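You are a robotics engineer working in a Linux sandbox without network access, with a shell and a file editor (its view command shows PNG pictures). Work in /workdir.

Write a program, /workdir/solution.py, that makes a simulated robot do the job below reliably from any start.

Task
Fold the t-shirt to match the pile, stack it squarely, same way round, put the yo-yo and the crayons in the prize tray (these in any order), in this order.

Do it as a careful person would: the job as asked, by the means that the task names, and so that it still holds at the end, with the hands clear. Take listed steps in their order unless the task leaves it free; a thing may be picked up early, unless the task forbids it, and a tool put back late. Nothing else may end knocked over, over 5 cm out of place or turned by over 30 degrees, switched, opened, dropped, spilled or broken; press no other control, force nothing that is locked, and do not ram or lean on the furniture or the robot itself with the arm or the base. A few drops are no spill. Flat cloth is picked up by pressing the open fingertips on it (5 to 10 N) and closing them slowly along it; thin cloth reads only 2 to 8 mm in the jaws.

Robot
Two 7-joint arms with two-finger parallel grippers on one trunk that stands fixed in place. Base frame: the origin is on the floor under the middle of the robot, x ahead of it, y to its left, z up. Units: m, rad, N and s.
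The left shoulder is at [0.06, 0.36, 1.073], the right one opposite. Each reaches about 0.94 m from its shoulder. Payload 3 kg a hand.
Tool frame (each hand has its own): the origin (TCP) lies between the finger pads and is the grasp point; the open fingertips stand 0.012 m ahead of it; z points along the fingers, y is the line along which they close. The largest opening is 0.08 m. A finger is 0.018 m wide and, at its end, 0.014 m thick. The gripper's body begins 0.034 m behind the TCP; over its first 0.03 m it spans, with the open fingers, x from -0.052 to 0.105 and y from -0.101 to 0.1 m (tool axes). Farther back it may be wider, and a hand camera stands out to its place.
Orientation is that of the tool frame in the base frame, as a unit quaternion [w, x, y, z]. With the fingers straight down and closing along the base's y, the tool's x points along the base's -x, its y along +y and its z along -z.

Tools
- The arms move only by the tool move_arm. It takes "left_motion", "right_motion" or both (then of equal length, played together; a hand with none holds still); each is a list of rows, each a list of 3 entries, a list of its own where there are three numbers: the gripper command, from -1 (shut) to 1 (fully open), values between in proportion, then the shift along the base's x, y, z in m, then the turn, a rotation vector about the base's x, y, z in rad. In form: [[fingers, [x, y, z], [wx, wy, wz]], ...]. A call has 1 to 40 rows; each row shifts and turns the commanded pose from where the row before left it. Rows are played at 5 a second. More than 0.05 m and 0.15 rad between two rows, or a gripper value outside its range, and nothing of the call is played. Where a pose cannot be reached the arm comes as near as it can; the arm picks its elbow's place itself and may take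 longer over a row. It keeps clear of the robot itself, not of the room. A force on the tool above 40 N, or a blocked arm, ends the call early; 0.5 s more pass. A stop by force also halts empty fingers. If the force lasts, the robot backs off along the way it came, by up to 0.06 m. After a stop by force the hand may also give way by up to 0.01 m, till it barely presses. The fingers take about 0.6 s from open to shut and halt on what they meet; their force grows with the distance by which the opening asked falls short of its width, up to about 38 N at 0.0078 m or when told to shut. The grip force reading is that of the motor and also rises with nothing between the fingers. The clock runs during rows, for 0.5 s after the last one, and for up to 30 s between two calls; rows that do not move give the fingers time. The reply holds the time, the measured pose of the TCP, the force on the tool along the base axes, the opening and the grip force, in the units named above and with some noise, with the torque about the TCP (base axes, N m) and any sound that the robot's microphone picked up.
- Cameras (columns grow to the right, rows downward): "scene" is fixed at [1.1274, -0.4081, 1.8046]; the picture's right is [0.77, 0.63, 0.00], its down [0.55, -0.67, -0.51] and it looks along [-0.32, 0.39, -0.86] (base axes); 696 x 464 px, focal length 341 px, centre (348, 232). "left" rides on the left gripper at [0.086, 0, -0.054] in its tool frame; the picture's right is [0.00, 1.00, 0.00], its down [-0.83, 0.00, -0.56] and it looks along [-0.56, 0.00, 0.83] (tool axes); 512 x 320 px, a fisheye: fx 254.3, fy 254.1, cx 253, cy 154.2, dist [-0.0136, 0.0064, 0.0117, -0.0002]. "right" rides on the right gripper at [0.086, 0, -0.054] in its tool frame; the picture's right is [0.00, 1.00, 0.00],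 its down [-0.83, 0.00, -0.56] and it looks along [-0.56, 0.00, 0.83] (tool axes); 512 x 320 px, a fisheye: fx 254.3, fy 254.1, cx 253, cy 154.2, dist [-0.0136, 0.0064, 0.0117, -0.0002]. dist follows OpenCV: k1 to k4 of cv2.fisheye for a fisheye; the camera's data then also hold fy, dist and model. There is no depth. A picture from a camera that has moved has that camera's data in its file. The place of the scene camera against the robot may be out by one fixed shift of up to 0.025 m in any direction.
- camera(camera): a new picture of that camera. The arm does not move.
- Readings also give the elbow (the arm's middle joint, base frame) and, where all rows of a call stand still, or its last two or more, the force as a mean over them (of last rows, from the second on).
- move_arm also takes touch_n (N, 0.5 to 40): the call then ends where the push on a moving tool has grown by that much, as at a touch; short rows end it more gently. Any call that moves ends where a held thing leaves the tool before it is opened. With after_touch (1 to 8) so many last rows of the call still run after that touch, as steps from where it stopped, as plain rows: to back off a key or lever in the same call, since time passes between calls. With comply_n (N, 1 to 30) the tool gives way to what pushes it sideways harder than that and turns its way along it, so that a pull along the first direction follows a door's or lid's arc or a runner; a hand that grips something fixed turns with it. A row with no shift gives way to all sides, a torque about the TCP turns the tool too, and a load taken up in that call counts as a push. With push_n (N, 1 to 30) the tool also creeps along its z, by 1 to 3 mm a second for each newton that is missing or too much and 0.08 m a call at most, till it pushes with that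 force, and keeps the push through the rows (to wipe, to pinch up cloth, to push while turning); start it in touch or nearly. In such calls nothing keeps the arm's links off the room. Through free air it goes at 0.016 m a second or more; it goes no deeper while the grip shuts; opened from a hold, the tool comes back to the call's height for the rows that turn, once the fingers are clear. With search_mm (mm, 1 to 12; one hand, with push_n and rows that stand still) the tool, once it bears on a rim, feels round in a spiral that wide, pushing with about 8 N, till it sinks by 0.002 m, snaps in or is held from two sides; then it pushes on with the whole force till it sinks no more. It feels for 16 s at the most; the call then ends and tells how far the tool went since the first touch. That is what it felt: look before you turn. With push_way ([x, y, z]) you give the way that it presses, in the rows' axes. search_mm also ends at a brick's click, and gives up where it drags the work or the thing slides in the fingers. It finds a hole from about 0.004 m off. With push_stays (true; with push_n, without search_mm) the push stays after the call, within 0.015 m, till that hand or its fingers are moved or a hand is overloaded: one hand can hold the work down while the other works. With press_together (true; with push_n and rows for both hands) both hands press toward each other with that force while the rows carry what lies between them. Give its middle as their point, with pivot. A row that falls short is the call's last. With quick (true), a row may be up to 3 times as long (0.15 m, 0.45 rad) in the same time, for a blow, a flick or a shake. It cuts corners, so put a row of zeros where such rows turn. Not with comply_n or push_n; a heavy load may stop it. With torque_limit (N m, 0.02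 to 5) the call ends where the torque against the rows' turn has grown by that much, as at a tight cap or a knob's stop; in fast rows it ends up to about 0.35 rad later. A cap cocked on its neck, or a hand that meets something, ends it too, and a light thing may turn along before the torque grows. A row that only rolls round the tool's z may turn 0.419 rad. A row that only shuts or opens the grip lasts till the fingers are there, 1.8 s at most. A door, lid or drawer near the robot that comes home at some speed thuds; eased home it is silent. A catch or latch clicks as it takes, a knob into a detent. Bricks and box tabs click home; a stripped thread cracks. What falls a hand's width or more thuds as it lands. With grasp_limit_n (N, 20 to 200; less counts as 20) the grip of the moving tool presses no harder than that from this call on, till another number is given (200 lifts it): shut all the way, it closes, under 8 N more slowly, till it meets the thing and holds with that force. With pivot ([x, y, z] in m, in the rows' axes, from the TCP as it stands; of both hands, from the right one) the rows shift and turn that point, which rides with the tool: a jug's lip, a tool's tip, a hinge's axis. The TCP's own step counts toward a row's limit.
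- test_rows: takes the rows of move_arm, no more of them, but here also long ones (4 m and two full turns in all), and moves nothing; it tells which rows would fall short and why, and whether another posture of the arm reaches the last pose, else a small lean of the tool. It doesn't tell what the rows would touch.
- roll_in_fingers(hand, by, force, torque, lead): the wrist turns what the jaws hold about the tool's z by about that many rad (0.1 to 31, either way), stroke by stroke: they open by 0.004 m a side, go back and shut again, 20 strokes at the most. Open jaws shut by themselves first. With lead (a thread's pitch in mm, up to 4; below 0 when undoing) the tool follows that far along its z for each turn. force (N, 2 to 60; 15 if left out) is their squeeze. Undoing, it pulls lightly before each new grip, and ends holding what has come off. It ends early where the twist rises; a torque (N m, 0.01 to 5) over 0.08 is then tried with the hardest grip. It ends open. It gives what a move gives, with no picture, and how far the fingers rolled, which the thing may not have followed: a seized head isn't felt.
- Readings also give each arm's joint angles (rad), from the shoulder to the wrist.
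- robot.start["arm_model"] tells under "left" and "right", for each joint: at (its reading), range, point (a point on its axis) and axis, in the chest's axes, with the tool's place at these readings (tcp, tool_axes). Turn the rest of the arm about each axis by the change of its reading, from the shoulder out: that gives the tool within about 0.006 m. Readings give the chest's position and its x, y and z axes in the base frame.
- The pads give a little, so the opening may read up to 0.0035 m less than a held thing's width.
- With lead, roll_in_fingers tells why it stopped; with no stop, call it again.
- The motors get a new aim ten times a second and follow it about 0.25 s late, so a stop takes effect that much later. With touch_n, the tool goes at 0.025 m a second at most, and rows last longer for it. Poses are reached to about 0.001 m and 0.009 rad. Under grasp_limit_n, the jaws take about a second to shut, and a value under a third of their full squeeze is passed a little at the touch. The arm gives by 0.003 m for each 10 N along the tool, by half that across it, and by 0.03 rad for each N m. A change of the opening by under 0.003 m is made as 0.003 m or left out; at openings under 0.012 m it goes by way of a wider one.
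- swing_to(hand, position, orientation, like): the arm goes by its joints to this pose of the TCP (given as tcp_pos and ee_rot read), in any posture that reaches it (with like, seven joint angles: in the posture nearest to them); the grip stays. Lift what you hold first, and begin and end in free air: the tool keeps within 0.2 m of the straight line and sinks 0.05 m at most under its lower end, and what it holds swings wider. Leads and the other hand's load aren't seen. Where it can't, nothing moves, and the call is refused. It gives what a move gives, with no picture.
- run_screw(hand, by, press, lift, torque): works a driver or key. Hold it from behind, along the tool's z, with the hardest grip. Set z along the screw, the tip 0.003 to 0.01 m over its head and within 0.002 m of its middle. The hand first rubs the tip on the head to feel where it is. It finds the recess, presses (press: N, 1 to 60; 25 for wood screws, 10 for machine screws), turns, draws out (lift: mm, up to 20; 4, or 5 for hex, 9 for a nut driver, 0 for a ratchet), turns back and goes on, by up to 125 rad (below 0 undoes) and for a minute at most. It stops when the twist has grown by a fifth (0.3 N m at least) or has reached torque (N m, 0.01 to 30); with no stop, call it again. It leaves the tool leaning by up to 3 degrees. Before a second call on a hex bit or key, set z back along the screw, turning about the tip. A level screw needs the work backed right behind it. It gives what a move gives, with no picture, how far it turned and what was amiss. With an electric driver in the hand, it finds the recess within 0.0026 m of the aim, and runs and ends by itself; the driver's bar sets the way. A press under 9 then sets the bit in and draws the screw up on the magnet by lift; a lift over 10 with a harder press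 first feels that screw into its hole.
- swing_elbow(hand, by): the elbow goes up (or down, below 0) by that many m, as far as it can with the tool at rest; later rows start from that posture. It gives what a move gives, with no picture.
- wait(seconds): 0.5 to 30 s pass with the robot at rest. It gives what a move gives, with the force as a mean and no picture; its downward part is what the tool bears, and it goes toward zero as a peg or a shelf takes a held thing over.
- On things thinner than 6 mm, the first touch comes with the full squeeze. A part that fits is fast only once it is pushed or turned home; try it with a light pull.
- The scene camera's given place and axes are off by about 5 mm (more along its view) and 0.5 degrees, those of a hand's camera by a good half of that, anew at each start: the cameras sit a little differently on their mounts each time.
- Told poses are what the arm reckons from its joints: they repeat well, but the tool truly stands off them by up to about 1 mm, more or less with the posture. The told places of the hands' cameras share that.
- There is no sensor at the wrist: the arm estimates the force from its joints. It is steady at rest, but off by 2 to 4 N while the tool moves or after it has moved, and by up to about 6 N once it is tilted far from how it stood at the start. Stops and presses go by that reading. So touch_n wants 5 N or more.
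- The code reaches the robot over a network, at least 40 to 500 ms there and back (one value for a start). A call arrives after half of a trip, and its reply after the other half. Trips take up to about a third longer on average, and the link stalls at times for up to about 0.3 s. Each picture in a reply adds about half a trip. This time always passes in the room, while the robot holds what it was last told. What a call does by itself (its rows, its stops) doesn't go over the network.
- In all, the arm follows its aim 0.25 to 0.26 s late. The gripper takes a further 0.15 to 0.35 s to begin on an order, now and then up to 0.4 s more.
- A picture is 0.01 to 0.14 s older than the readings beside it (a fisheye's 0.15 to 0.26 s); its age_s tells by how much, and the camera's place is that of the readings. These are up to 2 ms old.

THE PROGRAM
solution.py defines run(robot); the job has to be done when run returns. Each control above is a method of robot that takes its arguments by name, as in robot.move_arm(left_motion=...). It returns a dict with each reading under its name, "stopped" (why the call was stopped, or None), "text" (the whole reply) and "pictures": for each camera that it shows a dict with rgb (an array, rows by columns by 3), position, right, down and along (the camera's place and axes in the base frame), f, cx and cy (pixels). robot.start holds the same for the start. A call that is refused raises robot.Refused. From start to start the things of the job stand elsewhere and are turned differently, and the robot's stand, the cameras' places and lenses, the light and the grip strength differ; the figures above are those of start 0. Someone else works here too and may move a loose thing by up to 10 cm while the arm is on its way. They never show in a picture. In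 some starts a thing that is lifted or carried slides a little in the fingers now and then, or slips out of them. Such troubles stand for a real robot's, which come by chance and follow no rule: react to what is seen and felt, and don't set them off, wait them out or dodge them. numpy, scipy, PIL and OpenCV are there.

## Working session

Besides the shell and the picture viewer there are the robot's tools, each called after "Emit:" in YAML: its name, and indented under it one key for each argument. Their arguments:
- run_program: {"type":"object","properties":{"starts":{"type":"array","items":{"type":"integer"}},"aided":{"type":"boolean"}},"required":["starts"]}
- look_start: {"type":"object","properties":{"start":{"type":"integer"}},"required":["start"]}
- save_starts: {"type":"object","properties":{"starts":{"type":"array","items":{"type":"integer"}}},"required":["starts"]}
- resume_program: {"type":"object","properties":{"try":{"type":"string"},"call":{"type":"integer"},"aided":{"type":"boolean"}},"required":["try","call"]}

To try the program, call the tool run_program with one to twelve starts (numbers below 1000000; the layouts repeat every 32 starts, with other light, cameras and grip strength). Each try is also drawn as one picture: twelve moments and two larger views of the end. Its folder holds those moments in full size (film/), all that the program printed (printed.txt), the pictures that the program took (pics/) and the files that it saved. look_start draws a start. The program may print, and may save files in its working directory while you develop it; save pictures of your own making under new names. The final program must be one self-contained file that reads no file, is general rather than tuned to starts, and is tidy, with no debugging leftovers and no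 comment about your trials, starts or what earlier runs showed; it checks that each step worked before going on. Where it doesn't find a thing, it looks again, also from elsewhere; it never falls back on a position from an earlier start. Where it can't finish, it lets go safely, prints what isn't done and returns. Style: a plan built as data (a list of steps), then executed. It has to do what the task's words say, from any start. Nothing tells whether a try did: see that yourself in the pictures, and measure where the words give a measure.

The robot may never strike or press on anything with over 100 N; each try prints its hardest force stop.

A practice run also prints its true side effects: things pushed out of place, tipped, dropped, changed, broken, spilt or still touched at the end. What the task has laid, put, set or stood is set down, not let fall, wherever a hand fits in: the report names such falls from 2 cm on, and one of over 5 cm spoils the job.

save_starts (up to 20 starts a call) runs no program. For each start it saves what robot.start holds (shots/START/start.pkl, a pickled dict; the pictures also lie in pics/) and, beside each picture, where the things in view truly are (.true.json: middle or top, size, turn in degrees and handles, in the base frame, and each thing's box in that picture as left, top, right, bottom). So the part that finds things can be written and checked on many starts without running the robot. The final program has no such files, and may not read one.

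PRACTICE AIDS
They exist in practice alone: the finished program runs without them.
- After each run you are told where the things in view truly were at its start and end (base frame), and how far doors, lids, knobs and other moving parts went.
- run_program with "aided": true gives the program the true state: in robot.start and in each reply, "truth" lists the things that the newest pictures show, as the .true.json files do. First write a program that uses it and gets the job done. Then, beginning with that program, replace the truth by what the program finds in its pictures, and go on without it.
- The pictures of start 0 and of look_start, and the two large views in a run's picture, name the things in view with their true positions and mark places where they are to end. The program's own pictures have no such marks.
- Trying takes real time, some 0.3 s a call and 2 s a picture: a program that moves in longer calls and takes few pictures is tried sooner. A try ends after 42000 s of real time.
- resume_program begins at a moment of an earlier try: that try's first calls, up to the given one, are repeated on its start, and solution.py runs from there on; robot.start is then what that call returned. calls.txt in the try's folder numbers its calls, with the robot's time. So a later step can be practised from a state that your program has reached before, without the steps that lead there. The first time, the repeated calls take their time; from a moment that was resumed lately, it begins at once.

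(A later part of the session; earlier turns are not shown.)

```bash
cd /workdir; cat src/f_fold.py
```

```text
# ---------------------------------------------------------------- spreading and folding the shirt

INSET, STRIP_LENGTH = 0.018, 0.475
# Folding a side under, per waypoint: how far inward and how high the hands go, and their share of the way to the fold.
SLEEVE_TUCK = np.array([[0, 0, 0], [0.015, 0.06, 0.3], [0.08, 0.145, 0.7], [0.19, 0.178, 1],
                        [0.125, 0.138, 1], [0.095, 0.072, 1], [-0.016, 0.022, 1]])
SIDE_TUCK = np.array([[0, 0, 0], [0.015, 0.06, 0.4], [0.06, 0.11, 0.8], [0.13, 0.115, 1], [-0.016, 0.022, 1]])
# The room that the shirt takes when it is laid out by its diagonal, which runs along y.
SPREAD_OUT = np.array([[-0.02, 0.28], [-0.02, -0.28], [0.35, -0.1], [0.33, 0.03], [0.2, 0.22]])


def shoulder_point(y):
    """The pattern's place just inside the shoulder seam at that distance from the middle line."""
    return np.array([np.interp(abs(y), *np.array([NECK_SIDE, SHOULDER_END]).T[::-1]) - INSET, y])


class Folder(Worker):
    def table_axis(self):
        return self.table.extent.angle + np.pi / 2

    def plan_drawing_out(self, shirt, corner):
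        spare = {hand: reach_to_spare(hand, corner.grip) for hand in SIDE}
        hand = 'right' if spare['right'] > min(0.02, spare['left']) else 'left'
        hanging = DIAGONAL - 0.01
        cloth = covering(np.array([[0.03, 0], [-0.3, 0.1], [-hanging, 0.08], [-hanging, -0.08], [-0.3, -0.1]]))
        holds = [(hand, [0, 0], LEANING_REACH), (hand, [-hanging - 0.035, 0], UPRIGHT_REACH)]
        holds += [('right', [0, 0], LEANING_REACH)]
        holds += [('left', [0.08 - hanging, aside], UPRIGHT_REACH) for aside in (0.08, -0.08)]
        to_the_right = angles_about(self.table_axis() + np.pi, 0.6)
        _, goal, heading = self.table.best_site(cloth, holds, to_the_right, shirt.middle)
        log('draw_out', hand, corner.grip, _, goal, heading)  #dbg
        twist = wrap(heading - bearing(corner.pointing)) + np.pi / 2
        route, = lay_routes([corner.grip], [goal], [descent(hanging, hanging)], way(heading), wrap(twist))
        return self.plan_paths([{hand: Grip(turned(corner.pointing, np.pi / 2), route[:-1])}]), goal, way(heading)

    def draw_out(self, shirt):
        """Lifts the heap by a corner and lays it out long. The hand keeps hold; returns it and the way it went."""
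        def promise(corner):
            """The shirt's own corners stick out far and are about square; those on the near side are seen best."""
            spare = min(0, max(reach_to_spare(hand, corner.grip) for hand in SIDE), self.table.room(corner.grip) + 0.02)
            offset = corner.place - shirt.middle
            known = self.first_corner is not None and length(corner.place - self.first_corner) < 0.06
            return length(offset) - 0.1 * offset[0] - 0.15 * abs(corner.sharpness - 0.7) + 10 * spare + 0.1 * known
        for corner in sorted(shirt.corners, key=promise, reverse=True):
            with suppress(OutOfReach):
                paths, goal, direction = self.plan_drawing_out(shirt, corner)
                self.pinch(paths, 0.045)
                self.lift_and_lay(paths)
                self.first_corner, self.table.things['shirt'].centre = goal, goal - direction * DIAGONAL / 2
                return *paths, direction
        raise Trouble('no corner of the shirt is within reach')

    def plan_spread(self, places, closings, near, sleeve_hand, trail):
        """Plans to lay the shirt out between a sleeve's tip and the opposite corner of the hem.

        It trails away from the robot (1) or toward it (-1). The hand at the sleeve has to reach the trailing
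        shoulder afterwards."""
        span, hanging = places['left'] - places['right'], 0.37
        ends = {hand: np.array([0, side * (length(span) - 0.01) / 2]) for hand, side in SIDE.items()}
        cloth = covering(SPREAD_OUT * [trail, SIDE[sleeve_hand]])
        holds = [(hand, end + [trail * back, 0], reach) for hand, end in ends.items()
                 for back, reach in ((0, LEANING_REACH), (hanging + 0.035, RAISED_REACH))]
        holds.append((sleeve_hand, [trail * 0.27, 0], UPRIGHT_REACH))
        _, origin, angle = self.table.best_site(cloth, holds, angles_about(self.table_axis() - np.pi / 2, 0.6), near)
        log('spread', length(span), _, origin, angle)  #dbg
        routes = lay_routes([places[hand] for hand in SIDE], origin + turned(list(ends.values()), angle),
                            [descent(hanging, hanging)] * 2, -trail * way(angle))
        return {hand: Grip(closings[hand], route) for hand, route in zip(SIDE, routes)}

    def open_out(self, shirt):
        """Takes a corner and then the one that hangs lowest from it, and lays the shirt out between the two.

        The first corner belongs in the right hand. If that cannot reach it, the left one brings it over.
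        Should the two not be the ends of a diagonal, the next try begins with the second."""
        hand, direction = self.draw_out(shirt)
        held = self.arms.pose(hand)[:2]
        if hand == 'left':
            self.let_go([hand], 0.02 * direction)
            shirt = self.see_shirt()
            held = max(shirt.corners, key=lambda c: c.place @ direction).grip
        elif not (shirt := self.shirt_in(self.look(held - 0.42 * direction, 0.45, 'left'))):
            raise Trouble('the shirt is not in sight')
        corner = max(shirt.corners, key=lambda c: length(c.place - held) + 0.15 * c.sharpness)
        if length(corner.grip - held) < 0.75 * DIAGONAL:
            if hand == 'right':
                self.let_go([hand])
            self.first_corner = corner.place
            return
        closings = {'right': turned(direction, np.pi / 2), 'left': turned(corner.pointing, np.pi / 2)}
        self.lay(self.plan_spread({'right': held, 'left': corner.grip}, closings, shirt.middle, 'right', -1))
        self.first_corner = self.arms.pose('left')[:2]

    def lay_site(self, hands, points, near, ignore=()):
        """Where to lay the shirt that the hands hold by two points of one side, the first at the shoulder.

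        They have to reach its other side as well, and both have to reach its waist."""
        side, half = np.sign(points[0][1]), self.half_width
        cloth = covering(PATTERN[::9])
        held_edge = np.interp(cloth[:, 0], (HEM[0], 0), (HEM[1] + 0.01, half + 0.025))
        cloth[:, 1] = side * np.minimum(side * cloth[:, 1], held_edge)
        holds = []
        for hand, point, waist_reach in zip(hands, points, (NEAR_HAND_REACH, FAR_HAND_REACH)):
            holds += [(hand, point, UPRIGHT_REACH), (hand, [point[0], -side * half], LEANING_REACH),
                      (hand, [point[0], -side * (SLEEVE[1] + 0.035)], RAISED_REACH),
                      (hand, [WAIST, SIDE[hand] * 0.08], waist_reach)]
        angles = angles_about(self.table_axis() + np.pi * (hands[0] == 'right'), 0.9)

        def in_the_way(necks, angle):
            """The cost of dragging the folded strip along, or else of moving the pile's berth aside."""
            berth = turned(along_edges(self.berth.corners(), 0.04) - necks[:, None], -angle)
            x, y = berth[..., 0] - WAIST, berth[..., 1]
            along = STRIP_LENGTH / 2 + 0.04 - x * np.sign(x.mean(1))[:, None]
            aside = half + 0.04 - y * np.sign(y.mean(1))[:, None]
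            along, aside = (np.max(need * (other > 0.02), 1, initial=0)
                            for need, other in ((along, aside), (aside, along)))
            return np.minimum(0.5 * along + 10 * np.maximum(along - 0.17, 0), 0.5 * aside + 60 * aside ** 2)

        def drawback(necks, angle):
            overhang = np.maximum(0.02 - sample(self.table.from_edge, necks[:, None] + turned(cloth, angle)).min(1), 0)
            return 5 * overhang + (in_the_way(necks, angle) if self.berth else 0)
        return self.table.best_site(cloth, holds, angles, near, ignore, drawback)

    def lay(self, grips):
        """Lays the shirt out with both hands. Waypoints in the air that lie too far off are drawn in."""
        for row in range(1, len(LIFT) + len(LAY) - 2):
            for hand in 2 * list(SIDE):
                outward = grips[hand].route[row, :2] - SHOULDER[hand][:2]
                for grip in grips.values():
                    grip.route[row, :2] -= unit(outward) * max(0, length(outward) - RAISED_REACH[1])
        paths = self.plan_paths([grips])
        middle_line = np.mean([grip.route[len(LIFT):, :2] for grip in grips.values()], 0)
        self.pinch(paths)
        self.lift_and_lay(paths, taut=True)
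        self.let_go(paths, 0.02 * unit(middle_line[-1] - middle_line[0]))
        self.table.things['shirt'].centre = middle_line.mean(0)

    def plan_flat(self, shirt, side, least_flatness=0.5):
        """Plans to take a shoulder and the hem's corner below it and lay the shirt flat, face up."""
        points = np.array([shoulder_point(side * (self.half_width + 0.01)), (HEM + [0.015, -0.015]) * [1, side]])
        cloth = GRID[shirt.blob]
        away = length(cloth - shirt.place((HEM + [-0.03, 0.03]) * [1, side]))
        if away.min() > 0.14 or shirt.flatness(points[0], 0.045) < least_flatness:
            return None
        places = np.array([shirt.inside(shirt.spot(points[0])), cloth[away < away.min() + 0.032].mean(0)])
        doubt = away.min() - 0.1 * shirt.flatness(SLEEVE * [1, side], 0.1)
        if not shirt.face_up:
            points, side = points * [1, -1], -side
        points[1] = points[0] + unit(points[1] - points[0]) * length(places[1] - places[0])
        above_middle = np.abs(points[:, 1]) - PINCH_GAP / 2
        descents = [descent(above + SLEEVE[1], above + edge[1]) for above, edge in zip(above_middle, (SLEEVE, HEM))]
        plans = []
        for hands in (('left', 'right'), ('right', 'left')):
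            awkward = sum(10 * max(0, -reach_to_spare(hand, place)) for hand, place in zip(hands, places))
            awkward += 10 * max(0, SIDE[hands[0]] * (places[1] - places[0])[1] - 0.05)
            if awkward < 0.5:
                misfit, neck, angle = self.lay_site(hands, points, shirt.middle)
                direction = turned([0, side], angle)
                goals = neck + turned(points, angle) - direction * PINCH_GAP / 2
                routes = lay_routes(places, goals, descents, direction)
                grips = {hand: Grip(way(shirt.angle + np.pi / 2), route) for hand, route in zip(hands, routes)}
                plans.append((misfit + awkward + doubt, grips))
                log('plan_lay', hands, misfit, neck, wrap(angle), direction)  #dbg
        return min(plans, key=lambda plan: plan[0], default=None)

    def plan_unfolding(self, shirt, side):
        """Plans to lift a folded strip by one side, so that the other falls open. That should be the faulty one."""
        x, y = turned(shirt.outline - shirt.neck, -shirt.angle).T
        fault = np.abs(side * y[(np.abs(x - WAIST + 0.01) < 0.19) & (side * y > 0)] - self.half_width).max(initial=0)
        plan = self.plan_flat(shirt, side, least_flatness=0)
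        return plan and (plan[0] + np.interp(fault, (0.012, 0.03), (0, 0.3)), plan[1])

    def plan_diagonal(self, shirt, side):
        """Plans to take a sleeve's tip and the opposite corner of the hem, and to lay the shirt with its chest up."""
        corners = [shirt.corner_at(SLEEVE * [1, side], 0.07), shirt.corner_at(HEM * [1, -side], 0.06)]
        if not all(corners):
            return None
        sleeve_hand = 'left' if corners[0].place[1] > corners[1].place[1] else 'right'
        corners = dict(zip((sleeve_hand, OTHER[sleeve_hand]), corners))
        spare = min(reach_to_spare(hand, corner.grip) for hand, corner in corners.items())
        left, right = corners['left'].place, corners['right'].place
        neck_beyond = (shirt.neck - left) @ turned(right - left, np.pi / 2) > 0
        trail = 1 if neck_beyond == shirt.face_up else -1
        places = {hand: corner.grip for hand, corner in corners.items()}
        closings = {hand: turned(corner.pointing, np.pi / 2) for hand, corner in corners.items()}
        return -spare, self.plan_spread(places, closings, shirt.middle, sleeve_hand, trail)

    def fold_line(self, side):
        """The two ends of a side's fold in the pattern."""
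        return np.array([shoulder_point(side * self.half_width), [HEM[0] + INSET, side * self.half_width]])

    def lies_flat(self, shirt):
        ends = np.array([self.fold_line(side) for side in (1, -1)])
        spare = max(min(reach_to_spare(hand, shirt.place(ends[:, 0])).min(),
                        reach_to_spare(OTHER[hand], shirt.place(ends[:, 1])).min())
                    for hand in SIDE)
        log('   flat?', shirt.face_up, spare, shirt.flatness(HEM * [1, 0], 0.11), shirt.flatness(0 * HEM, 0.1), [shirt.flatness(SLEEVE * [1, side], 0.1) for side in (1, -1)])  #dbg
        return (shirt.recognised and shirt.print_shows() and spare > 0 and shirt.flatness(HEM * [1, 0], 0.11) > 0.75
                and shirt.flatness(np.zeros(2), 0.1) > 0.7)

    def lay_by(self, planner, shirt):
        """Lays the shirt out anew, from the side that suits best. Returns whether there was one."""
        plans = [plan for side in (1, -1) if (plan := planner(shirt, side)) and plan[0] < 0.8]
        for _, grips in sorted(plans, key=lambda plan: plan[0]):
            with suppress(OutOfReach):
                log('DO', planner.__name__)  #dbg
                self.lay(grips)
                return True
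        return False

    def lay_flat(self):
        half_done, self.shirt, turn_over = self.shirt, None, False
        if half_done:
            self.lay_by(self.plan_unfolding, half_done)
        for _ in range(4):
            shirt = self.see_shirt()
            if self.lies_flat(shirt):
                self.shirt = shirt
                return
            turn_over = shirt.recognised and not (shirt.face_up or turn_over)
            planners = (self.plan_diagonal, self.plan_flat) if turn_over else (self.plan_flat, self.plan_diagonal)
            if not (shirt.recognised and any(self.lay_by(planner, shirt) for planner in planners)):
                self.open_out(shirt)
        raise Trouble('the shirt does not lie flat')

    def plan_fold(self, shirt, side, narrower, deeper_at_hem=0.0):
        """A sleeve draws more cloth under with it; a short flap at the hem would slip out again."""
        outline, outward = shirt.align(self.heading), turned([0, side], self.heading)
        width, hem = self.half_width - 0.004 - narrower, outline[outline[:, 0] < outline[:, 0].min() + 0.05]
        sleeve_out = (side * outline[:, 1]).max() > HEM[1] + 0.035
        deeper_at_hem += 0.6 * np.clip(HEM[1] - (side * hem[:, 1]).max(), 0, 0.03 if sleeve_out else 0.01)
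        line = np.array([shoulder_point(width + 0.008 * sleeve_out), [HEM[0], width - deeper_at_hem]]) * [1, side]
        line[0, 0] = turned(shirt.spot(line[0]) - shirt.neck, -shirt.angle)[0]
        line[1, 0] = hem[length(hem - line[1] + [0.02, 0]).argmin(), 0] + INSET
        places = [shirt.inside(place) for place in shirt.place(line)]
        line[:, 1] = side * (width - 0.0135)
        back, up, share = (SLEEVE_TUCK if sleeve_out else SIDE_TUCK).T
        grips = []
        for place, goal, end in zip(places, shirt.place(line), (1, -1)):
            taut = 0.01 * end * np.minimum(up / 0.07, 1) * share
            track = place + np.outer(share, goal - place) - np.outer(back, outward) + np.outer(taut, way(shirt.angle))
            grips.append(Grip(outward, np.c_[track, np.maximum(up, PINCH_HEIGHT), 0 * up]))
        log('fold_under', side, sleeve_out, deeper_at_hem, turned(places - shirt.neck, -shirt.angle).ravel())  #dbg
        return self.plan_paths([dict(zip(SIDE, grips)), dict(zip(SIDE, grips[::-1]))])

    def fold_under(self, shirt, side, narrower=0.0):
        """Lifts one side by its fold line till the flap hangs, and lays it back so that this trails underneath.

        Jaws that have to close askew crease the cloth toward the hem's corner, so they take hold further in."""
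        paths = self.plan_fold(shirt, side, narrower)
        if any(side * wrap(path[0, 3] - self.heading, np.pi) < -0.3 for path in paths.values()):
            paths = self.plan_fold(shirt, side, narrower, deeper_at_hem=0.014)
        self.pinch(paths)
        top = paths['left'][:, 2].argmax() + 1
        for part in (slice(1, top), slice(top, None)):
            self.arms.move({hand: path[part] for hand, path in paths.items()}, speed=0.16, ease=3)
            self.check_held(paths)
            part.start == 1 and snap(self)  #dbg
        self.let_go(paths, turned([0, 0.02 * side], self.heading))

    def see_strip(self):
        """Looks at the shirt with its sides folded in. Returns its outline in the axes of its box."""
        shirt = self.shirt = self.see_shirt(height=0.45)
        box = Box.around(shirt.outline).facing(self.heading)
        x, y = box.local(shirt.outline).T
        sides = [(np.abs(x + 0.01) < 0.3 * box.size[0]) & (y * side > 0) for side in (1, -1)]
        slant = np.mean([np.polyfit(x[edge], y[edge], 1)[0] for edge in sides])
        self.strip = Box.around(shirt.outline, box.angle + slant)
        shirt.align(self.strip.angle)
        return self.strip.local(shirt.outline)

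    def fold_sides(self):
        """Folds under the side whose sleeve lies spread out, then the other one unless it lies folded already."""
        shirt, self.shirt = self.shirt, None
        first = max((1, -1), key=lambda side: shirt.flatness(SLEEVE * [1, side], 0.1))
        self.heading = shirt.angle
        self.fold_under(shirt, first)
        shirt = self.see_shirt(0.55)
        box, (x, y) = Box.around(shirt.outline).facing(self.heading), shirt.align(self.heading).T
        if box.size[1] < 2 * self.half_width + 0.02:
            return
        if not shirt.print_shows() or abs(wrap(box.angle - self.heading)) > 0.2 or box.size[0] < STRIP_LENGTH - 0.04:
            raise Trouble('the shirt has lost its shape')
        excess = np.max(first * y[np.abs(x - WAIST) < 0.02], initial=0) - self.half_width
        log('   excess', excess)  #dbg
        self.fold_under(shirt, -first, np.clip(excess / 2, -0.008, 0.008))

    def check_strip(self):
        """A strip that is uneven, but still lies straight and face up, is kept in mind to be laid out again."""
        x, y = self.see_strip().T
        edges = np.abs(y[np.abs(x + 0.02) < 0.18])
        log('   strip', self.strip, 'widths', [np.ptp(np.r_[0, y[np.abs(x - k) < 0.01]]).round(3) for k in (-0.2, -0.1, 0, 0.1, 0.18)], 'print', self.strip.local(self.shirt.neck), edges.min().round(3), edges.max().round(3))  #dbg
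        if not self.shirt.face_up or self.strip.size[0] < STRIP_LENGTH - 0.06 or self.strip.size[1] > 2 * HEM[1]:
            self.shirt = None
            raise Trouble('the shirt has lost its shape')
        if (abs(self.strip.local(self.shirt.neck)[1]) > 0.018 or self.strip.size[0] < STRIP_LENGTH - 0.017
                or np.abs(edges - self.half_width).max() > 0.024 or self.strip.size[1] > 2 * self.half_width + 0.037):
            raise Trouble('the sides are not folded evenly')
```

```bash
cd /workdir; cat src/e_work.py
```

```text
# ---------------------------------------------------------------- looking and handling

PINCH_GAP, PINCH_HEIGHT, PINCH_FORCE = 0.035, FINGERTIP + 0.0011, 25
HELD_WIDTH = 0.0008
SWING_ROWS = 6
# A lift, per waypoint: its share of the way across and of the way up.
LIFT = np.array([[0, 0], [0.02, 0.25], [0.2, 0.65], [0.45, 0.9], [0.7, 1.0]])
STRAIGHT_LIFT = np.array([[0, 0], [0, 0.5], [0, 0.95], [0.3, 1.0], [0.65, 1.0]])
# A lay keeps the hanging cloth slanting, so that its lower edge trails. Per waypoint: the way still to go and the
# height, each as a share of the hanging length plus a distance.
LAY = np.array([[1.0, 0.035, 1.0, 0.03], [0.74, 0.012, 0.87, 0.012], [0.37, 0.012, 0.58, 0.012],
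                [0.09, 0.012, 0.24, 0.014], [0.0, 0.006, 0.0, 0.045], [0.0, 0.0, 0.0, 0.022]])


@dataclass
class Grip:
    """The line along which the jaws close, their route as rows of [x, y, height, turn], and any lean on the way."""
    closing: np.ndarray
    route: np.ndarray
    leans: np.ndarray = 0


def fingertip_drop(tilt):
    """How far the lowest edge of the fingertips is below the tool's centre."""
    return FINGERTIP * np.cos(tilt) + 0.007 * abs(np.sin(tilt))


def descent(hanging, under_hand):
    """A lay's waypoints as (way to go, height), given the length of all that hangs and of the part under this hand."""
    heights = LAY[:, 2] * hanging + LAY[:, 3]
    to_go, marks = (LAY[:, ::2] * under_hand + LAY[:, 1::2])[::-1].T
    return np.c_[np.interp(heights, marks, to_go) + np.maximum(heights - marks[-1], 0), heights]


def lay_routes(places, goals, descents, direction, turn=None, base=0.0, lift=LIFT):
    """Routes that lift the cloth till it hangs free and lay it out in that direction, trailing behind the hands."""
    places, goals = np.array(places), np.array(goals)
    if turn is None:
        turn = wrap(bearing(goals[0] - goals[1]) - bearing(places[0] - places[1]))
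    lays = np.array([[np.r_[goal - direction * back, base + up, turn] for back, up in waypoints]
                     for goal, waypoints in zip(goals, descents)])
    before, after, low = places.mean(0), lays[:, 0, :2].mean(0), PINCH_HEIGHT

    def lifted(place, top, across, up):
        offset = (1 - across) * (place - before) + across * turned(top[:2] - after, -turn)
        middle = before + across * (after - before)
        return np.r_[middle + turned(offset, across * turn), low + up * (top[2] - low), across * turn]
    return [np.array([*(lifted(place, lay[0], *shares) for shares in lift), *lay]) for place, lay in zip(places, lays)]


class Worker:
    def __init__(self, robot):
        self.arms, self.table = Arms(robot), None
        self.home = self.berth = self.half_width = None
        self.first_corner = self.shirt = self.heading = self.strip = self.stacking = self.on_pile = None

    # ---- looking

    def look(self, target, distance, hand=None):
        """A picture from above the target. Unless a hand is named, the nearer one looks and the other makes room."""
        target = at_height(target, self.table.z)
        goals = {}
        if hand is None:
            hand = 'left' if target[1] > 0 else 'right'
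            goals[OTHER[hand]] = ASIDE[OTHER[hand]]
        goals[hand] = viewing_pose(hand, target, distance)
        self.arms.gap[hand] = WIDE_OPEN
        self.arms.travel(goals, self.table.z + 0.14)
        for raised in goals:
            self.arms.untwist(raised)
        return self.arms.picture(hand)

    def survey(self):
        self.arms.travel(LOOKOUT, 1.15)
        pictures = [self.arms.picture(hand) for hand in SIDE]
        z = height_where_views_agree(pictures, 'table', np.arange(0.55, 0.95, 0.005), GRID[::4, ::4])
        self.table = Table(pictures, z)
        extent = self.table.extent
        for ahead, aside in ((0.1, 0.22), (-0.15, 0.3), (0.25, 0.1)):
            for side in SIDE.values():
                pictures.append(self.look(extent.place(extent.size * [ahead, aside * side]), 0.6))
            self.table = Table(pictures, z)
            missing = {'shirt', 'pile', *HEIGHT} - set(self.table.things)
            log('survey', z, self.table.things)  #dbg
            if not missing:
                return
        raise Trouble('not found: ' + ', '.join(sorted(missing)))

    def feel_height(self, place, guess):
        """Touches down with the fingertips and returns the height of what they met."""
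        hand = max(SIDE, key=lambda h: reach_to_spare(h, place, UPRIGHT_REACH))
        outward = bearing(place - SHOULDER[hand][:2])
        above = pose_at(hand, at_height(place, guess + FINGERTIP + 0.03), outward, level=True)
        self.arms.travel({**ASIDE, hand: above}, guess + 0.14)
        if not self.arms.touch_down(hand, 0.1):
            raise Trouble('felt nothing to touch')
        pose = self.arms.pose(hand)
        self.arms.move({hand: above})
        return pose[2] - fingertip_drop(length(pose[4:]))

    def feel_table(self):
        places = GRID[::8, ::8].reshape(-1, 2)
        spare = np.max([reach_to_spare(hand, places, UPRIGHT_REACH) for hand in SIDE], 0)
        room = np.minimum(self.table.room(places), self.table.things['shirt'].outside(places))
        z = self.feel_height(places[np.minimum(spare, room).argmax()], self.table.z)
        rough, self.table = self.table, Table(self.table.pictures, z)
        self.table.things = {**rough.things, **self.table.things}
        log('table z', self.table.z)  #dbg

    def shirt_in(self, picture):
        table = self.table
        view = picture.from_above(table.z + 0.004)
        eye = picture.position
        toward_eye = (eye[:2] - GRID) * table.pile_height / (eye[2] - table.z)
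        pile = np.minimum(*(table.things['pile'].outside(places) for places in (GRID, GRID + toward_eye))) < 0.012
        region = (table.from_edge > -0.05) & ~pile
        found = things_in(view, 'cloth', region)
        if not found:
            return None
        shirt = Shirt(found[0], view, ~view['seen'] | ~region)
        table.things['shirt'] = Box.around(shirt.outline)
        draw(self, picture, shirt)  #dbg
        return shirt

    def see_shirt(self, height=0.6):
        target = self.table.things['shirt'].centre
        for distance in (height, 0.6, 0.6):
            shirt = self.shirt_in(self.look(target, distance))
            off_centre = length(self.table.things['shirt'].centre - target)
            if shirt and (off_centre < 0.15 if shirt.true_edge.all() else off_centre < 0.03 and distance >= 0.6):
                break
            target = self.table.things['shirt'].centre if shirt else self.table.extent.centre
        if not shirt:
            raise Trouble('the shirt is not in sight')
        return shirt

    # ---- handling cloth

    def postures(self, hand, grip):
        """Each way in which a hand could follow its route, as (cost, poses, room taken)."""
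        free, closing = self.arms.gap[hand] > 0, grip.closing
        if not free:
            closing = way(self.arms.pose(hand)[3] + np.pi / 2)
        choices = [(abs(skew) * (1 if free else 0.3), yaw, tilt)
                   for skew, tilt in product(angles_about(0, 1.5, 0.37), (0, 0.4, -0.4, -0.7))
                   for yaw in yaws_for(hand, grip.route[0], turned(closing, skew))
                   if free or abs(yaw - self.arms.pose(hand)[3]) < 1.6]
        for cost, yaw, tilt in choices:
            leans = tilt * way(yaw + grip.route[:, 3]) + grip.leans
            path = np.array([pose_at(hand, [x, y, self.table.z + z], yaw + turn, leans[i], free and i == 0)
                             for i, (x, y, z, turn) in enumerate(grip.route)])
            twist, slope = np.abs(path[:, 3] - middle_yaw(hand, path)).max(), abs(tool_axes(path[-1])[2, 1])
            cost += 0.1 * twist + 20 * max(0, twist - YAW_PLAY) + 0.5 * length(path[0, 4:]) + 0.1 * abs(tilt) + slope
            cost += 150 * overstretch(hand, path[:, :3], path[:, 4:]).max()
            DBG and log('     ', hand, round(yaw, 2), tilt, round(twist, 2), overstretch(hand, path[:, :3], path[:, 4:]).max(), [self.table.clash(pose, PINCH_GAP) for pose in path[[0, -1]]], cost)  #dbg
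            path[0, 2] += fingertip_drop(length(path[0, 4:])) - FINGERTIP
            path[-1, 2] += max(0.026 * slope, 0.1 * slope - 0.02)
            cost += 100 * (free * self.table.clash(path[0], PINCH_GAP) + self.table.clash(path[-1], PINCH_GAP))
            yield cost, path, hand_balls(path)

    def plan_paths(self, options, most_cost=2.5):
        """The poses for the best of the options (each a grip for one hand or both) that the arms can carry out."""
        plans = []
        for grips in options:
            ways = [[p for p in self.postures(hand, grip) if p[0] < most_cost] for hand, grip in grips.items()]
            for picks in product(*ways):
                costs, paths, balls = zip(*picks)
                paths, cost = dict(zip(grips, paths)), sum(costs)
                if len(picks) == 2:
                    crossed = (paths['right'] - paths['left'])[:, 1].max()
                    cost += 12 * crowding(*balls) + 20 * max(0, crossed - 0.07)
                plans.append((cost, paths))
                plans[-1] += (costs,)  #dbg
        plans.sort(key=lambda plan: plan[0])
        log('   path cost', [(round(p[0], 2), *np.round(p[2], 2).tolist()) for p in plans[:1]]); plans = [p[:2] for p in plans]  #dbg
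        for cost, paths in plans[:30]:
            if cost < 6 and self.arms.shortfall(paths) < 0.004:
                return paths
        raise OutOfReach('the cloth is out of reach')

    def pinch(self, paths, gap=PINCH_GAP, thickness=HELD_WIDTH, step=0.009):
        """The free hands press their open fingertips on the cloth where their paths begin, and shut them.

        A hand that catches less than the thickness tries again, with its path moved a step toward the middle."""
        arms = self.arms
        hands = [hand for hand in paths if arms.gap[hand]]
        idle = {hand: pose for hand, pose in ASIDE.items() if hand not in paths}
        arms.gap.update(dict.fromkeys(hands, gap))
        above = {hand: shifted(hand, paths[hand][0], [0, 0, 0.05]) for hand in hands}
        arms.travel({**idle, **above}, self.table.z + 0.14)
        for retries in (2, 1, 0):
            arms.move({hand: paths[hand][0] for hand in hands}, speed=0.05, ease=2)
            arms.jaws(hands, 0, grasp_limit_n=PINCH_FORCE)
            hands = [hand for hand in hands if arms.width(hand) < thickness]
            if not (hands and retries):
                break
            arms.jaws(hands, gap + 0.008)
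            for hand in hands:
                middle = self.table.things['shirt'].centre if idle else paths[OTHER[hand]][:, :2]
                paths[hand][:, :3] += at_height(step * unit(middle - paths[hand][:, :2]), -0.0004)
            with suppress(Trouble):
                arms.move({hand: shifted(hand, paths[hand][0], -0.04 * tool_axes(paths[hand][0])[:, 2])
                           for hand in hands}, speed=0.1)
        self.check_held(paths)

    def check_held(self, hands):
        for hand in hands:
            if self.arms.width(hand) < HELD_WIDTH:
                raise Trouble(f'the {hand} hand holds no cloth')

    def let_go(self, hands, stroke=(0, 0)):
        """Opens the jaws a little and strokes the pinched pleat over as they leave."""
        self.arms.jaws(hands, max(map(self.arms.width, hands)) + 0.02)
        poses = {hand: self.arms.pose(hand) for hand in hands}
        with suppress(Trouble):
            self.arms.move({hand: [shifted(hand, pose, at_height(stroke, up)) for up in (0.006, 0.05)]
                            for hand, pose in poses.items()}, speed=0.12)

    def lift_and_lay(self, paths, taut=False, speed=0.22):
        arms, top = self.arms, len(LIFT)
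        arms.move({hand: path[1:top + 1] for hand, path in paths.items()}, speed, SWING_ROWS)
        self.check_held(paths)
        if taut:
            stretch = self.pull_taut()
            paths = {hand: [shifted(hand, pose, stretch[hand]) for pose in path] for hand, path in paths.items()}
        snap(self)  #dbg
        arms.move({hand: path[top + 1:] for hand, path in paths.items()}, speed, SWING_ROWS - 1)
        self.check_held(paths)

    def pull_taut(self):
        """The hands draw apart till they feel the cloth. Returns the shifts that leave it just straight."""
        poses = {hand: self.arms.pose(hand) for hand in SIDE}
        outward = {hand: side * at_height(unit((poses['left'] - poses['right'])[:2]), 0) for hand, side in SIDE.items()}
        apart = {hand: shifted(hand, poses[hand], 0.035 * outward[hand]) for hand in SIDE}
        self.arms.move(apart, speed=0.012, touch_n=5)
        log('   taut', [round(length((self.arms.pose(h) - poses[h])[:3]), 4) for h in SIDE])  #dbg
        return {hand: (self.arms.pose(hand) - poses[hand])[:3] - 0.003 * outward[hand] for hand in SIDE}


def snap(w):  #dbg
    p = w.arms.robot.camera(camera='scene')['pictures']['scene']; w.arms.calls += 1; w.arms.shots += 1; cv2.imwrite('s%03d.png' % w.arms.shots, p['rgb'][..., ::-1])  #dbg
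def draw(w, picture, shirt=None, marks=(), z=0.004, centre=None, size=(300, 240), tag=''):  #dbg
    im = cv2.remap(np.ascontiguousarray(picture.rgb[..., ::-1]), *picture.pixels(at_height(GRID, w.table.z + z)), cv2.INTER_LINEAR)  #dbg
    px = lambda p: tuple(np.rint((p - ORIGIN) / CELL).astype(int)[::-1].tolist())  #dbg
    if shirt:  #dbg
        centre = w.table.things['shirt'].centre; tag += ' %.2f' % shirt.merit(shirt.neck, shirt.angle)  #dbg
        for p, g in list(zip(shirt.place(PATTERN), shirt.gaps))[::2]: cv2.circle(im, px(p), 0, (255, 0, 0) if g < 0.018 else (0, 0, 255), -1)  #dbg
    for p in marks: cv2.circle(im, px(p), 0, (255, 255, 255), -1)  #dbg
    im = cv2.getRectSubPix(im, size, tuple(map(float, px(centre))))[::-1, ::-1].copy()  #dbg
    cv2.putText(im, tag, (2, size[1] - 4), 0, 0.4, (0, 255, 255), 1); cv2.imwrite('o%03d.png' % w.arms.shots, im)  #dbg
```

```bash
cd /workdir; cat src/h_toys.py
```

```text
# ---------------------------------------------------------------- the toys

TOY_FORCE, TOY_GRIP = 20, 0.018
# A toy is set down on the tray's floor, or let go just over it where the rim is in the way of a far-leaning hand.
TRAY_FLOORS = (0.004, 0.012, 0.02)
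# A toy in a corner of the tray has its middle this far from the edges.
NOOK = 0.042
CARRY_HEIGHT = 0.042
LIFTED = np.array([0, 0, CARRY_HEIGHT, 0, 0, 0])


def is_round(toy):
    return toy.size[0] < 1.3 * toy.size[1]


def rim_of(toy):
    """Points round a toy, from its middle."""
    if is_round(toy):
        return way(np.arange(8) * np.pi / 4) * toy.size[1] / 2
    return along_edges(toy.corners(), 0.02) - toy.centre


def lies_within(tray, toy):
    return tray.outside(toy.centre + rim_of(toy)).max() < 0.004


def strain(hand, position, lean):
    """The cost of reaching beyond what is easy; it is over 1 for what is out of reach."""
    return 4 * overstretch(hand, position, lean) + 10 * (overstretch(hand, position, lean, UTMOST_STRETCH) > 0)


class Job(Stacker):
    def locate(self, name, picture):
        """Updates a thing's place from a picture that shows the whole of it."""
        view = picture.from_above(self.table.z + 0.7 * HEIGHT[name])
        found = [blob for blob in things_in(view, name, self.table.from_edge > -0.02)[:1] if wholly_seen(blob, view)]
        if found:
            self.table.things[name] = Box.around(GRID[found[0]])
            log('   found', name, self.table.things[name]); draw(self, picture, None, along_edges(self.table.things[name].corners(), 0.008), 0.7 * HEIGHT[name], self.table.things[name].centre, (150, 120))  #dbg
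        return bool(found)

    def find(self, name):
        last, extent = self.table.things[name].centre, self.table.extent
        sweep = [(extent.place(extent.size * share), 0.55) for share in product((0.1, -0.2), (0.25, 0, -0.25))]
        for target, height in [(last, 0.32), (last + [0.05, 0], 0.55), *sweep]:
            if self.locate(name, self.look(target, height)):
                if length(self.table.things[name].centre - target) > 0.04 or height > 0.4:
                    self.locate(name, self.look(self.table.things[name].centre, 0.32))
                return self.table.things[name]
        raise Trouble(f'the {name} is not in sight')

    def grasps(self, name, hand):
        """The best ways to take the toy across its width, one for each tilt of the hand: (cost, tilt, pose).

        A hand that leans far out may also take it short of its middle."""
        toy, found = self.table.things[name], []
        closings = way(np.arange(0, np.pi, np.pi / 12) if is_round(toy) else np.array([toy.angle + np.pi / 2]))
        yaws = np.concatenate([yaws_for(hand, toy.centre, closing) for closing in closings])
        off_middle = np.clip(0.011 - reach_to_spare(hand, toy.centre, RAISED_REACH), 0.25 * toy.size[0] - 0.003, 0.022)
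        for tilt, short in [*product(np.arange(-0.7, 0.45, 0.1), [0]), *product((-0.7, -0.6, -0.45), [off_middle])]:
            poses = [np.r_[toy.centre + short * way(yaw), self.table.z + TOY_GRIP, yaw, tilt * way(yaw)]
                     for yaw in yaws]
            costs = [strain(hand, pose[:3], pose[4:]) + 10 * self.table.clash(pose, WIDE_OPEN, [name])
                     + 0.004 * abs(pose[3] - middle_yaw(hand, pose)) for pose in poses]
            if min(costs) < 1:
                found.append((min(costs) + 0.03 * abs(tilt) + short, tilt, poses[np.argmin(costs)]))
        return found

    def plan_carry(self, name, places, misfit, floors=(0,)):
        """The best (cost, hand, pose to take, pose to put) for moving a toy to one of the places, keeping it level.

        misfit(places, rim) rates the places, given the outline of the toy and the fingers about its middle.
        The floors are the heights at which it may be let go."""
        toy, plans = self.table.things[name], []
        for hand in SIDE:
            for (cost, tilt, take), twist in product(self.grasps(name, hand), np.arange(-2.55, 2.6, 0.15)):
                yaw = middle_yaw(hand, places.mean(0)) + twist
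                put = np.r_[turned(take[:2] - toy.centre, yaw - take[3]), take[2], yaw, tilt * way(yaw)]
                fingers = Box(put[:2], np.array([0.022, toy.size[1] + 0.04]), yaw).corners()
                fits = (cost + misfit(places, np.vstack([turned(rim_of(toy), yaw - take[3]), fingers]))
                        + 0.002 * abs(yaw - take[3]))
                fits += 10 * (np.abs(yaw - middle_yaw(hand, places)) > YAW_PLAY)
                for floor in floors:
                    shifts = at_height(places, floor)
                    costs = fits + 3 * (floor - floors[0]) + strain(hand, put[:3] + shifts, put[4:])
                    best = np.argsort(costs)[:25]
                    if costs[best[0]] < min([1] + [plan[0] for plan in plans]):
                        costs = costs[best] + 20 * self.table.clash(put, toy.size[1] + 0.008, [name], shifts[best])
                        plans.append((costs.min(), hand, take, put + np.pad(shifts[best[costs.argmin()]], (0, 3))))
        return min(plans, key=lambda plan: plan[0], default=None)

    def draw_nearer(self, name):
        """Presses lightly on a toy that cannot be taken where it lies, and slides it toward the robot."""
        arms, table, toy = self.arms, self.table, self.table.things[name]
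        hand = min(SIDE, key=lambda hand: length(toy.centre - SHOULDER[hand][:2]))
        outward, middle = bearing(toy.centre - SHOULDER[hand][:2]), middle_yaw(hand, toy.centre)
        spots = toy.centre + np.vstack([[0, 0], rim_of(Box(toy.centre, toy.size - 0.03, toy.angle))])

        def cost(pose):
            barred = table.clash(pose, 0, [name]) > 0 or abs(pose[3] - middle) > YAW_PLAY
            return (strain(hand, pose[:3], pose[4:]) + 10 * barred + length(pose[:2] - toy.centre)
                    + 0.1 * length(pose[4:] - 0.7 * way(outward)))
        top = table.z + HEIGHT[name]
        press = min((np.r_[spot, top + fingertip_drop(tilt), middle + wrap(angle + np.pi - middle), tilt * way(angle)]
                     for spot, tilt, angle in product(spots, (0.55, 0.7, 0.82), angles_about(outward, 0.6))), key=cost)

        def freedom(shift):
            on_the_way = np.outer((0.5, 1), shift)
            room = table.room(toy.centre + on_the_way[:, :2], [name]).min()
            return min(0.06, room) - 5 * table.clash(press, 0, [name], on_the_way).max()
        pull = max(at_height(-0.11 * way(angles_about(outward, 0.6)), 0), key=freedom)
        log('draw_nearer', name, hand, press, pull)  #dbg
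        if cost(press) > 1:
            raise OutOfReach(f'no hand gets at the {name}')
        arms.gap[hand] = 0.015
        arms.travel({**ASIDE, hand: shifted(hand, press, [0, 0, 0.02])}, table.z + 0.14)
        if not arms.move({hand: press - [0, 0, 0.008, 0, 0, 0]}, speed=0.008, touch_n=5):
            raise Trouble(f'the fingers did not meet the {name}')
        arms.move({hand: arms.pose(hand) + np.pad(pull, (0, 3))}, speed=0.04, push_n=5, push_way=[0, 0, -1])
        arms.move({hand: arms.pose(hand) + LIFTED}, speed=0.1)
        toy.centre = toy.centre + pull[:2]

    def draw_tray_in(self):
        """Where the hands do not reach two of the tray's corners, one hooks its near rim and draws it in a little."""
        arms, table, tray = self.arms, self.table, self.find('tray')
        hand = max(SIDE, key=lambda hand: reach_to_spare(hand, tray.centre))
        if np.sum(reach_to_spare(hand, tray.corners(NOOK), RAISED_REACH) > 0) > 1:
            return
        face = tray.facing(bearing(tray.centre - SHOULDER[hand][:2]))
        inside = at_height(face.place([0.026 - face.size[0] / 2, 0]), table.z + HEIGHT['tray'])
        middle = middle_yaw(hand, inside)
        yaw = middle + np.clip(wrap(face.angle + np.pi - middle), -YAW_PLAY, YAW_PLAY)
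        hook = pose_at(hand, inside, yaw, limits=UTMOST_STRETCH)
        path = [hook, hook - np.pad(0.036 * way(face.angle), (0, 4))]
        log('draw_tray_in', hook, strain(hand, hook[:3], hook[4:]), [table.clash(pose, PINCH_GAP, ['tray']) for pose in path])  #dbg
        if strain(hand, inside, hook[4:]) < 1 and not any(table.clash(pose, PINCH_GAP, ['tray']) for pose in path):
            arms.gap[hand] = PINCH_GAP
            arms.travel({**ASIDE, hand: hook + LIFTED}, table.z + 0.14)
            arms.move({hand: path}, speed=0.02, touch_n=10)
            arms.move({hand: arms.pose(hand) + LIFTED}, speed=0.05)

    def way_between(self, name, hand, take, put):
        """Poses low over the table, by way of a point that keeps hand and toy off other things."""
        vias = np.vstack([(take + put)[:2] / 2, GRID[::16, ::16][self.table.from_edge[::16, ::16] > 0.03]])
        costs, poses = 0.01 * (length(vias - take[:2]) + length(vias - put[:2])), []
        for share in np.linspace(0, 1, 13):
            pose = take + share * (put - take) + LIFTED
            pose[4:] = turned(take[4:], pose[3] - take[3])
            shifts = at_height((vias - vias[0]) * (1 - abs(2 * share - 1)), 0)
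            places = pose[:3] + shifts
            costs += (self.table.clash(pose, WIDE_OPEN, [name], shifts - [0, 0, 0.01])
                      + 3 * overstretch(hand, places, pose[4:]))
            for cloth in ['pile'] if self.on_pile else ['pile', 'shirt']:
                costs += np.maximum(0.055 - self.table.things[cloth].outside(places[:, :2]), 0)
            poses.append(pose + np.pad(shifts, ((0, 0), (0, 3))))
        return np.array(poses)[:, costs.argmin()]

    def check_grip(self, name, hand):
        if (abs(self.arms.width(hand) - self.table.things[name].size[1]) > 0.015
                or 'left the tool' in self.arms.reading['text']):
            raise Trouble(f'the {name} is not in the jaws')

    def set_down(self, name, hand, put):
        """Lowers the hand. Where it meets something, it tries again a little nearer to the tray's middle."""
        arms, tray = self.arms, self.table.things['tray']
        inward = -np.sign(tray.local(put[:2]))
        low_enough = max(put[2] + 0.0065, self.table.z + TOY_GRIP + 0.016 * is_round(self.table.things[name]))
        for nudge in np.array([[0, 0], [0.007, 0.007], [0.007, -0.007]]):
            spot = put + np.pad(turned(nudge * inward, tray.angle), (0, 4))
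            if nudge.any():
                arms.move({hand: [arms.pose(hand) + LIFTED / 4, spot + LIFTED]}, speed=0.05)
            arms.move({hand: spot - [0, 0, 0.001, 0, 0, 0]}, speed=0.012, touch_n=7)
            if arms.pose(hand)[2] < low_enough:
                return True
            self.check_grip(name, hand)
        return False

    def carry(self, name, hand, take, put):
        arms, toy = self.arms, self.table.things[name]
        log('carry', name, hand, take, put)  #dbg
        arms.gap[hand] = WIDE_OPEN
        arms.travel({**ASIDE, hand: shifted(hand, take, -0.06 * tool_axes(take)[:, 2])}, self.table.z + 0.14)
        arms.move({hand: take}, speed=0.02, touch_n=10)
        view = arms.picture(hand).from_above(take[2])
        between = view['seen'] & (length(GRID - toy.centre) < 0.02)
        log('   between', between.sum(), view['table'][between].sum())  #dbg
        if length((arms.pose(hand) - take)[:3]) > 0.006 or (view['table'] & between).sum() > 0.6 * between.sum():
            raise Trouble(f'the {name} is not between the fingers')
        arms.jaws([hand], 0, grasp_limit_n=TOY_FORCE)
        self.check_grip(name, hand)
        arms.move({hand: self.way_between(name, hand, take, put)}, speed=0.15, ease=2)
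        self.check_grip(name, hand)
        if not self.set_down(name, hand, put):
            arms.move({hand: self.way_between(name, hand, put, take)}, speed=0.15, ease=2)
            raise Trouble(f'something is in the way of the {name}')
        arms.jaws([hand], arms.width(hand) + 0.01)
        arms.move({hand: arms.pose(hand) + 1.5 * LIFTED}, speed=0.1)
        turn = put[3] - take[3]
        self.table.things[name] = Box(put[:2] + turned(toy.centre - take[:2], turn), toy.size, toy.angle + turn)

    def put_in_tray(self, name):
        """The first toy has to leave room for the second. Where no hand reaches both a toy and the tray, the toy is
        passed on by way of the table."""
        others, shifted_in_tray = [self.table.things[other] for other in TOYS if other != name], False
        for _ in range(6):
            tray, toy = self.find('tray'), self.find(name)
            nearest = max(SIDE, key=lambda hand: reach_to_spare(hand, tray.centre))
            nooks, is_first = tray.corners(NOOK), any(tray.outside(other.centre) > 0 for other in others)
            remote = 4 * np.maximum(0.03 - reach_to_spare(nearest, nooks), 0)

            def room_left(outlines):
                return length(outlines[..., None, :] - nooks).min(-2)

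            def in_tray(spots, rim):
                outline = spots[:, None] + rim
                margins = [tray.size[i] / 2 - 0.005 - np.abs(tray.local(outline)[..., i]).max(1) for i in (0, 1)]
                margins = np.array(margins + [other.outside(outline).min(1) for other in others])
                tight = 10 * np.maximum(0.003 - margins, 0) + np.maximum(0.011 - margins, 0)
                hogging = np.interp(room_left(outline), (0, 0.047, 0.06), (0.24, 0.006, 0)) + remote - remote.min()
                return tight.sum(0) + is_first * hogging.min(-1)

            def on_table(spots, rim):
                spare = np.minimum(self.table.room(spots, [name]), reach_to_spare(nearest, spots, UPRIGHT_REACH))
                return 3 * np.maximum(0.13 - spare, 0) + 0.02 * length(spots - tray.centre)
            inside = tray.outside(toy.centre) < -0.012
            leaves_room = not is_first or room_left(toy.centre + rim_of(toy)).max() > 0.036
            if inside and (shifted_in_tray or leaves_room and lies_within(tray, toy)):
                return
            plan = self.plan_carry(name, GRID[::2, ::2][tray.outside(GRID[::2, ::2]) < -0.02], in_tray, TRAY_FLOORS)
            hard_to_take = (reach_to_spare(nearest, toy.centre, UPRIGHT_REACH) < 0.08
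                            or self.table.room(toy.centre, [name]) < 0.08)
            if hard_to_take and not inside and (not plan or plan[0] > 0.08):
                plan = self.plan_carry(name, GRID[::8, ::8][self.table.from_edge[::8, ::8] > 0.1], on_table)
            log('plan', plan)  #dbg
            shifted_in_tray = inside
            if inside and (not plan or plan[0] > 0.25):
                return
            if plan:
                self.carry(name, *plan[1:])
            elif hard_to_take:
                self.draw_nearer(name)
            else:
                raise OutOfReach('the tray is out of reach')
        raise Trouble(f'the {name} is not in the tray')

    def check_tray(self):
        tray = self.find('tray')
        for name in TOYS:
            if not lies_within(tray, self.find(name)):
                raise Trouble(f'the {name} is not in the tray')

    def back_off(self):
        """Sets down what the hands hold and takes them away."""
        arms = self.arms
        for hand in SIDE:
            if not arms.gap[hand] and arms.width(hand) > 0.025:
                arms.touch_down(hand, arms.pose(hand)[2] - self.table.z - 0.015)
        holding = [hand for hand in SIDE if not arms.gap[hand] and arms.pose(hand)[2] > self.table.z + 0.1]
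        if holding:
            arms.move({hand: shifted(hand, arms.pose(hand), [0, 0, self.table.z + 0.09 - arms.pose(hand)[2]])
                       for hand in holding}, speed=0.12)
        if shut := [hand for hand in SIDE if not arms.gap[hand]]:
            self.let_go(shut)

    def clear_work_area(self):
        """Moves aside any toy that lies where the shirt is to be spread."""
        _, neck, angle = self.lay_site(('right', 'left'), self.fold_line(-1), self.table.things['pile'].centre, TOYS)
        area, heap = Box.around(neck + turned(PATTERN, angle), angle), self.table.things['shirt']
        lane = Box.around(np.vstack([self.home.corners(), (self.berth or self.home).corners()]))
        places = GRID[::8, ::8][self.table.from_edge[::8, ::8] > 0.05]
        places = places[np.minimum(heap.outside(places), lane.outside(places)) > 0.08]
        for name in 3 * TOYS:
            if area.outside(self.table.things[name].corners()).min() < 0.04:
                toy = self.find(name)

                def misfit(spots, rim):
                    outline = spots[:, None] + rim
                    return (np.maximum(0.12 - area.outside(outline).min(1), 0) + 0.03 * length(spots - toy.centre)
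                            + 3 * np.maximum(0.035 - self.table.room(outline, [name]).min(1), 0))
                plan = self.plan_carry(name, places, misfit)
                log('park', name, area, plan)  #dbg
                if plan and area.outside(plan[3][:2]) > area.outside(toy.centre) + 0.02:
                    self.carry(name, *plan[1:])

    def withdraw(self):
        self.arms.travel(ASIDE, self.table.z + 0.2 if self.table else LOOKOUT['left'][2])
```

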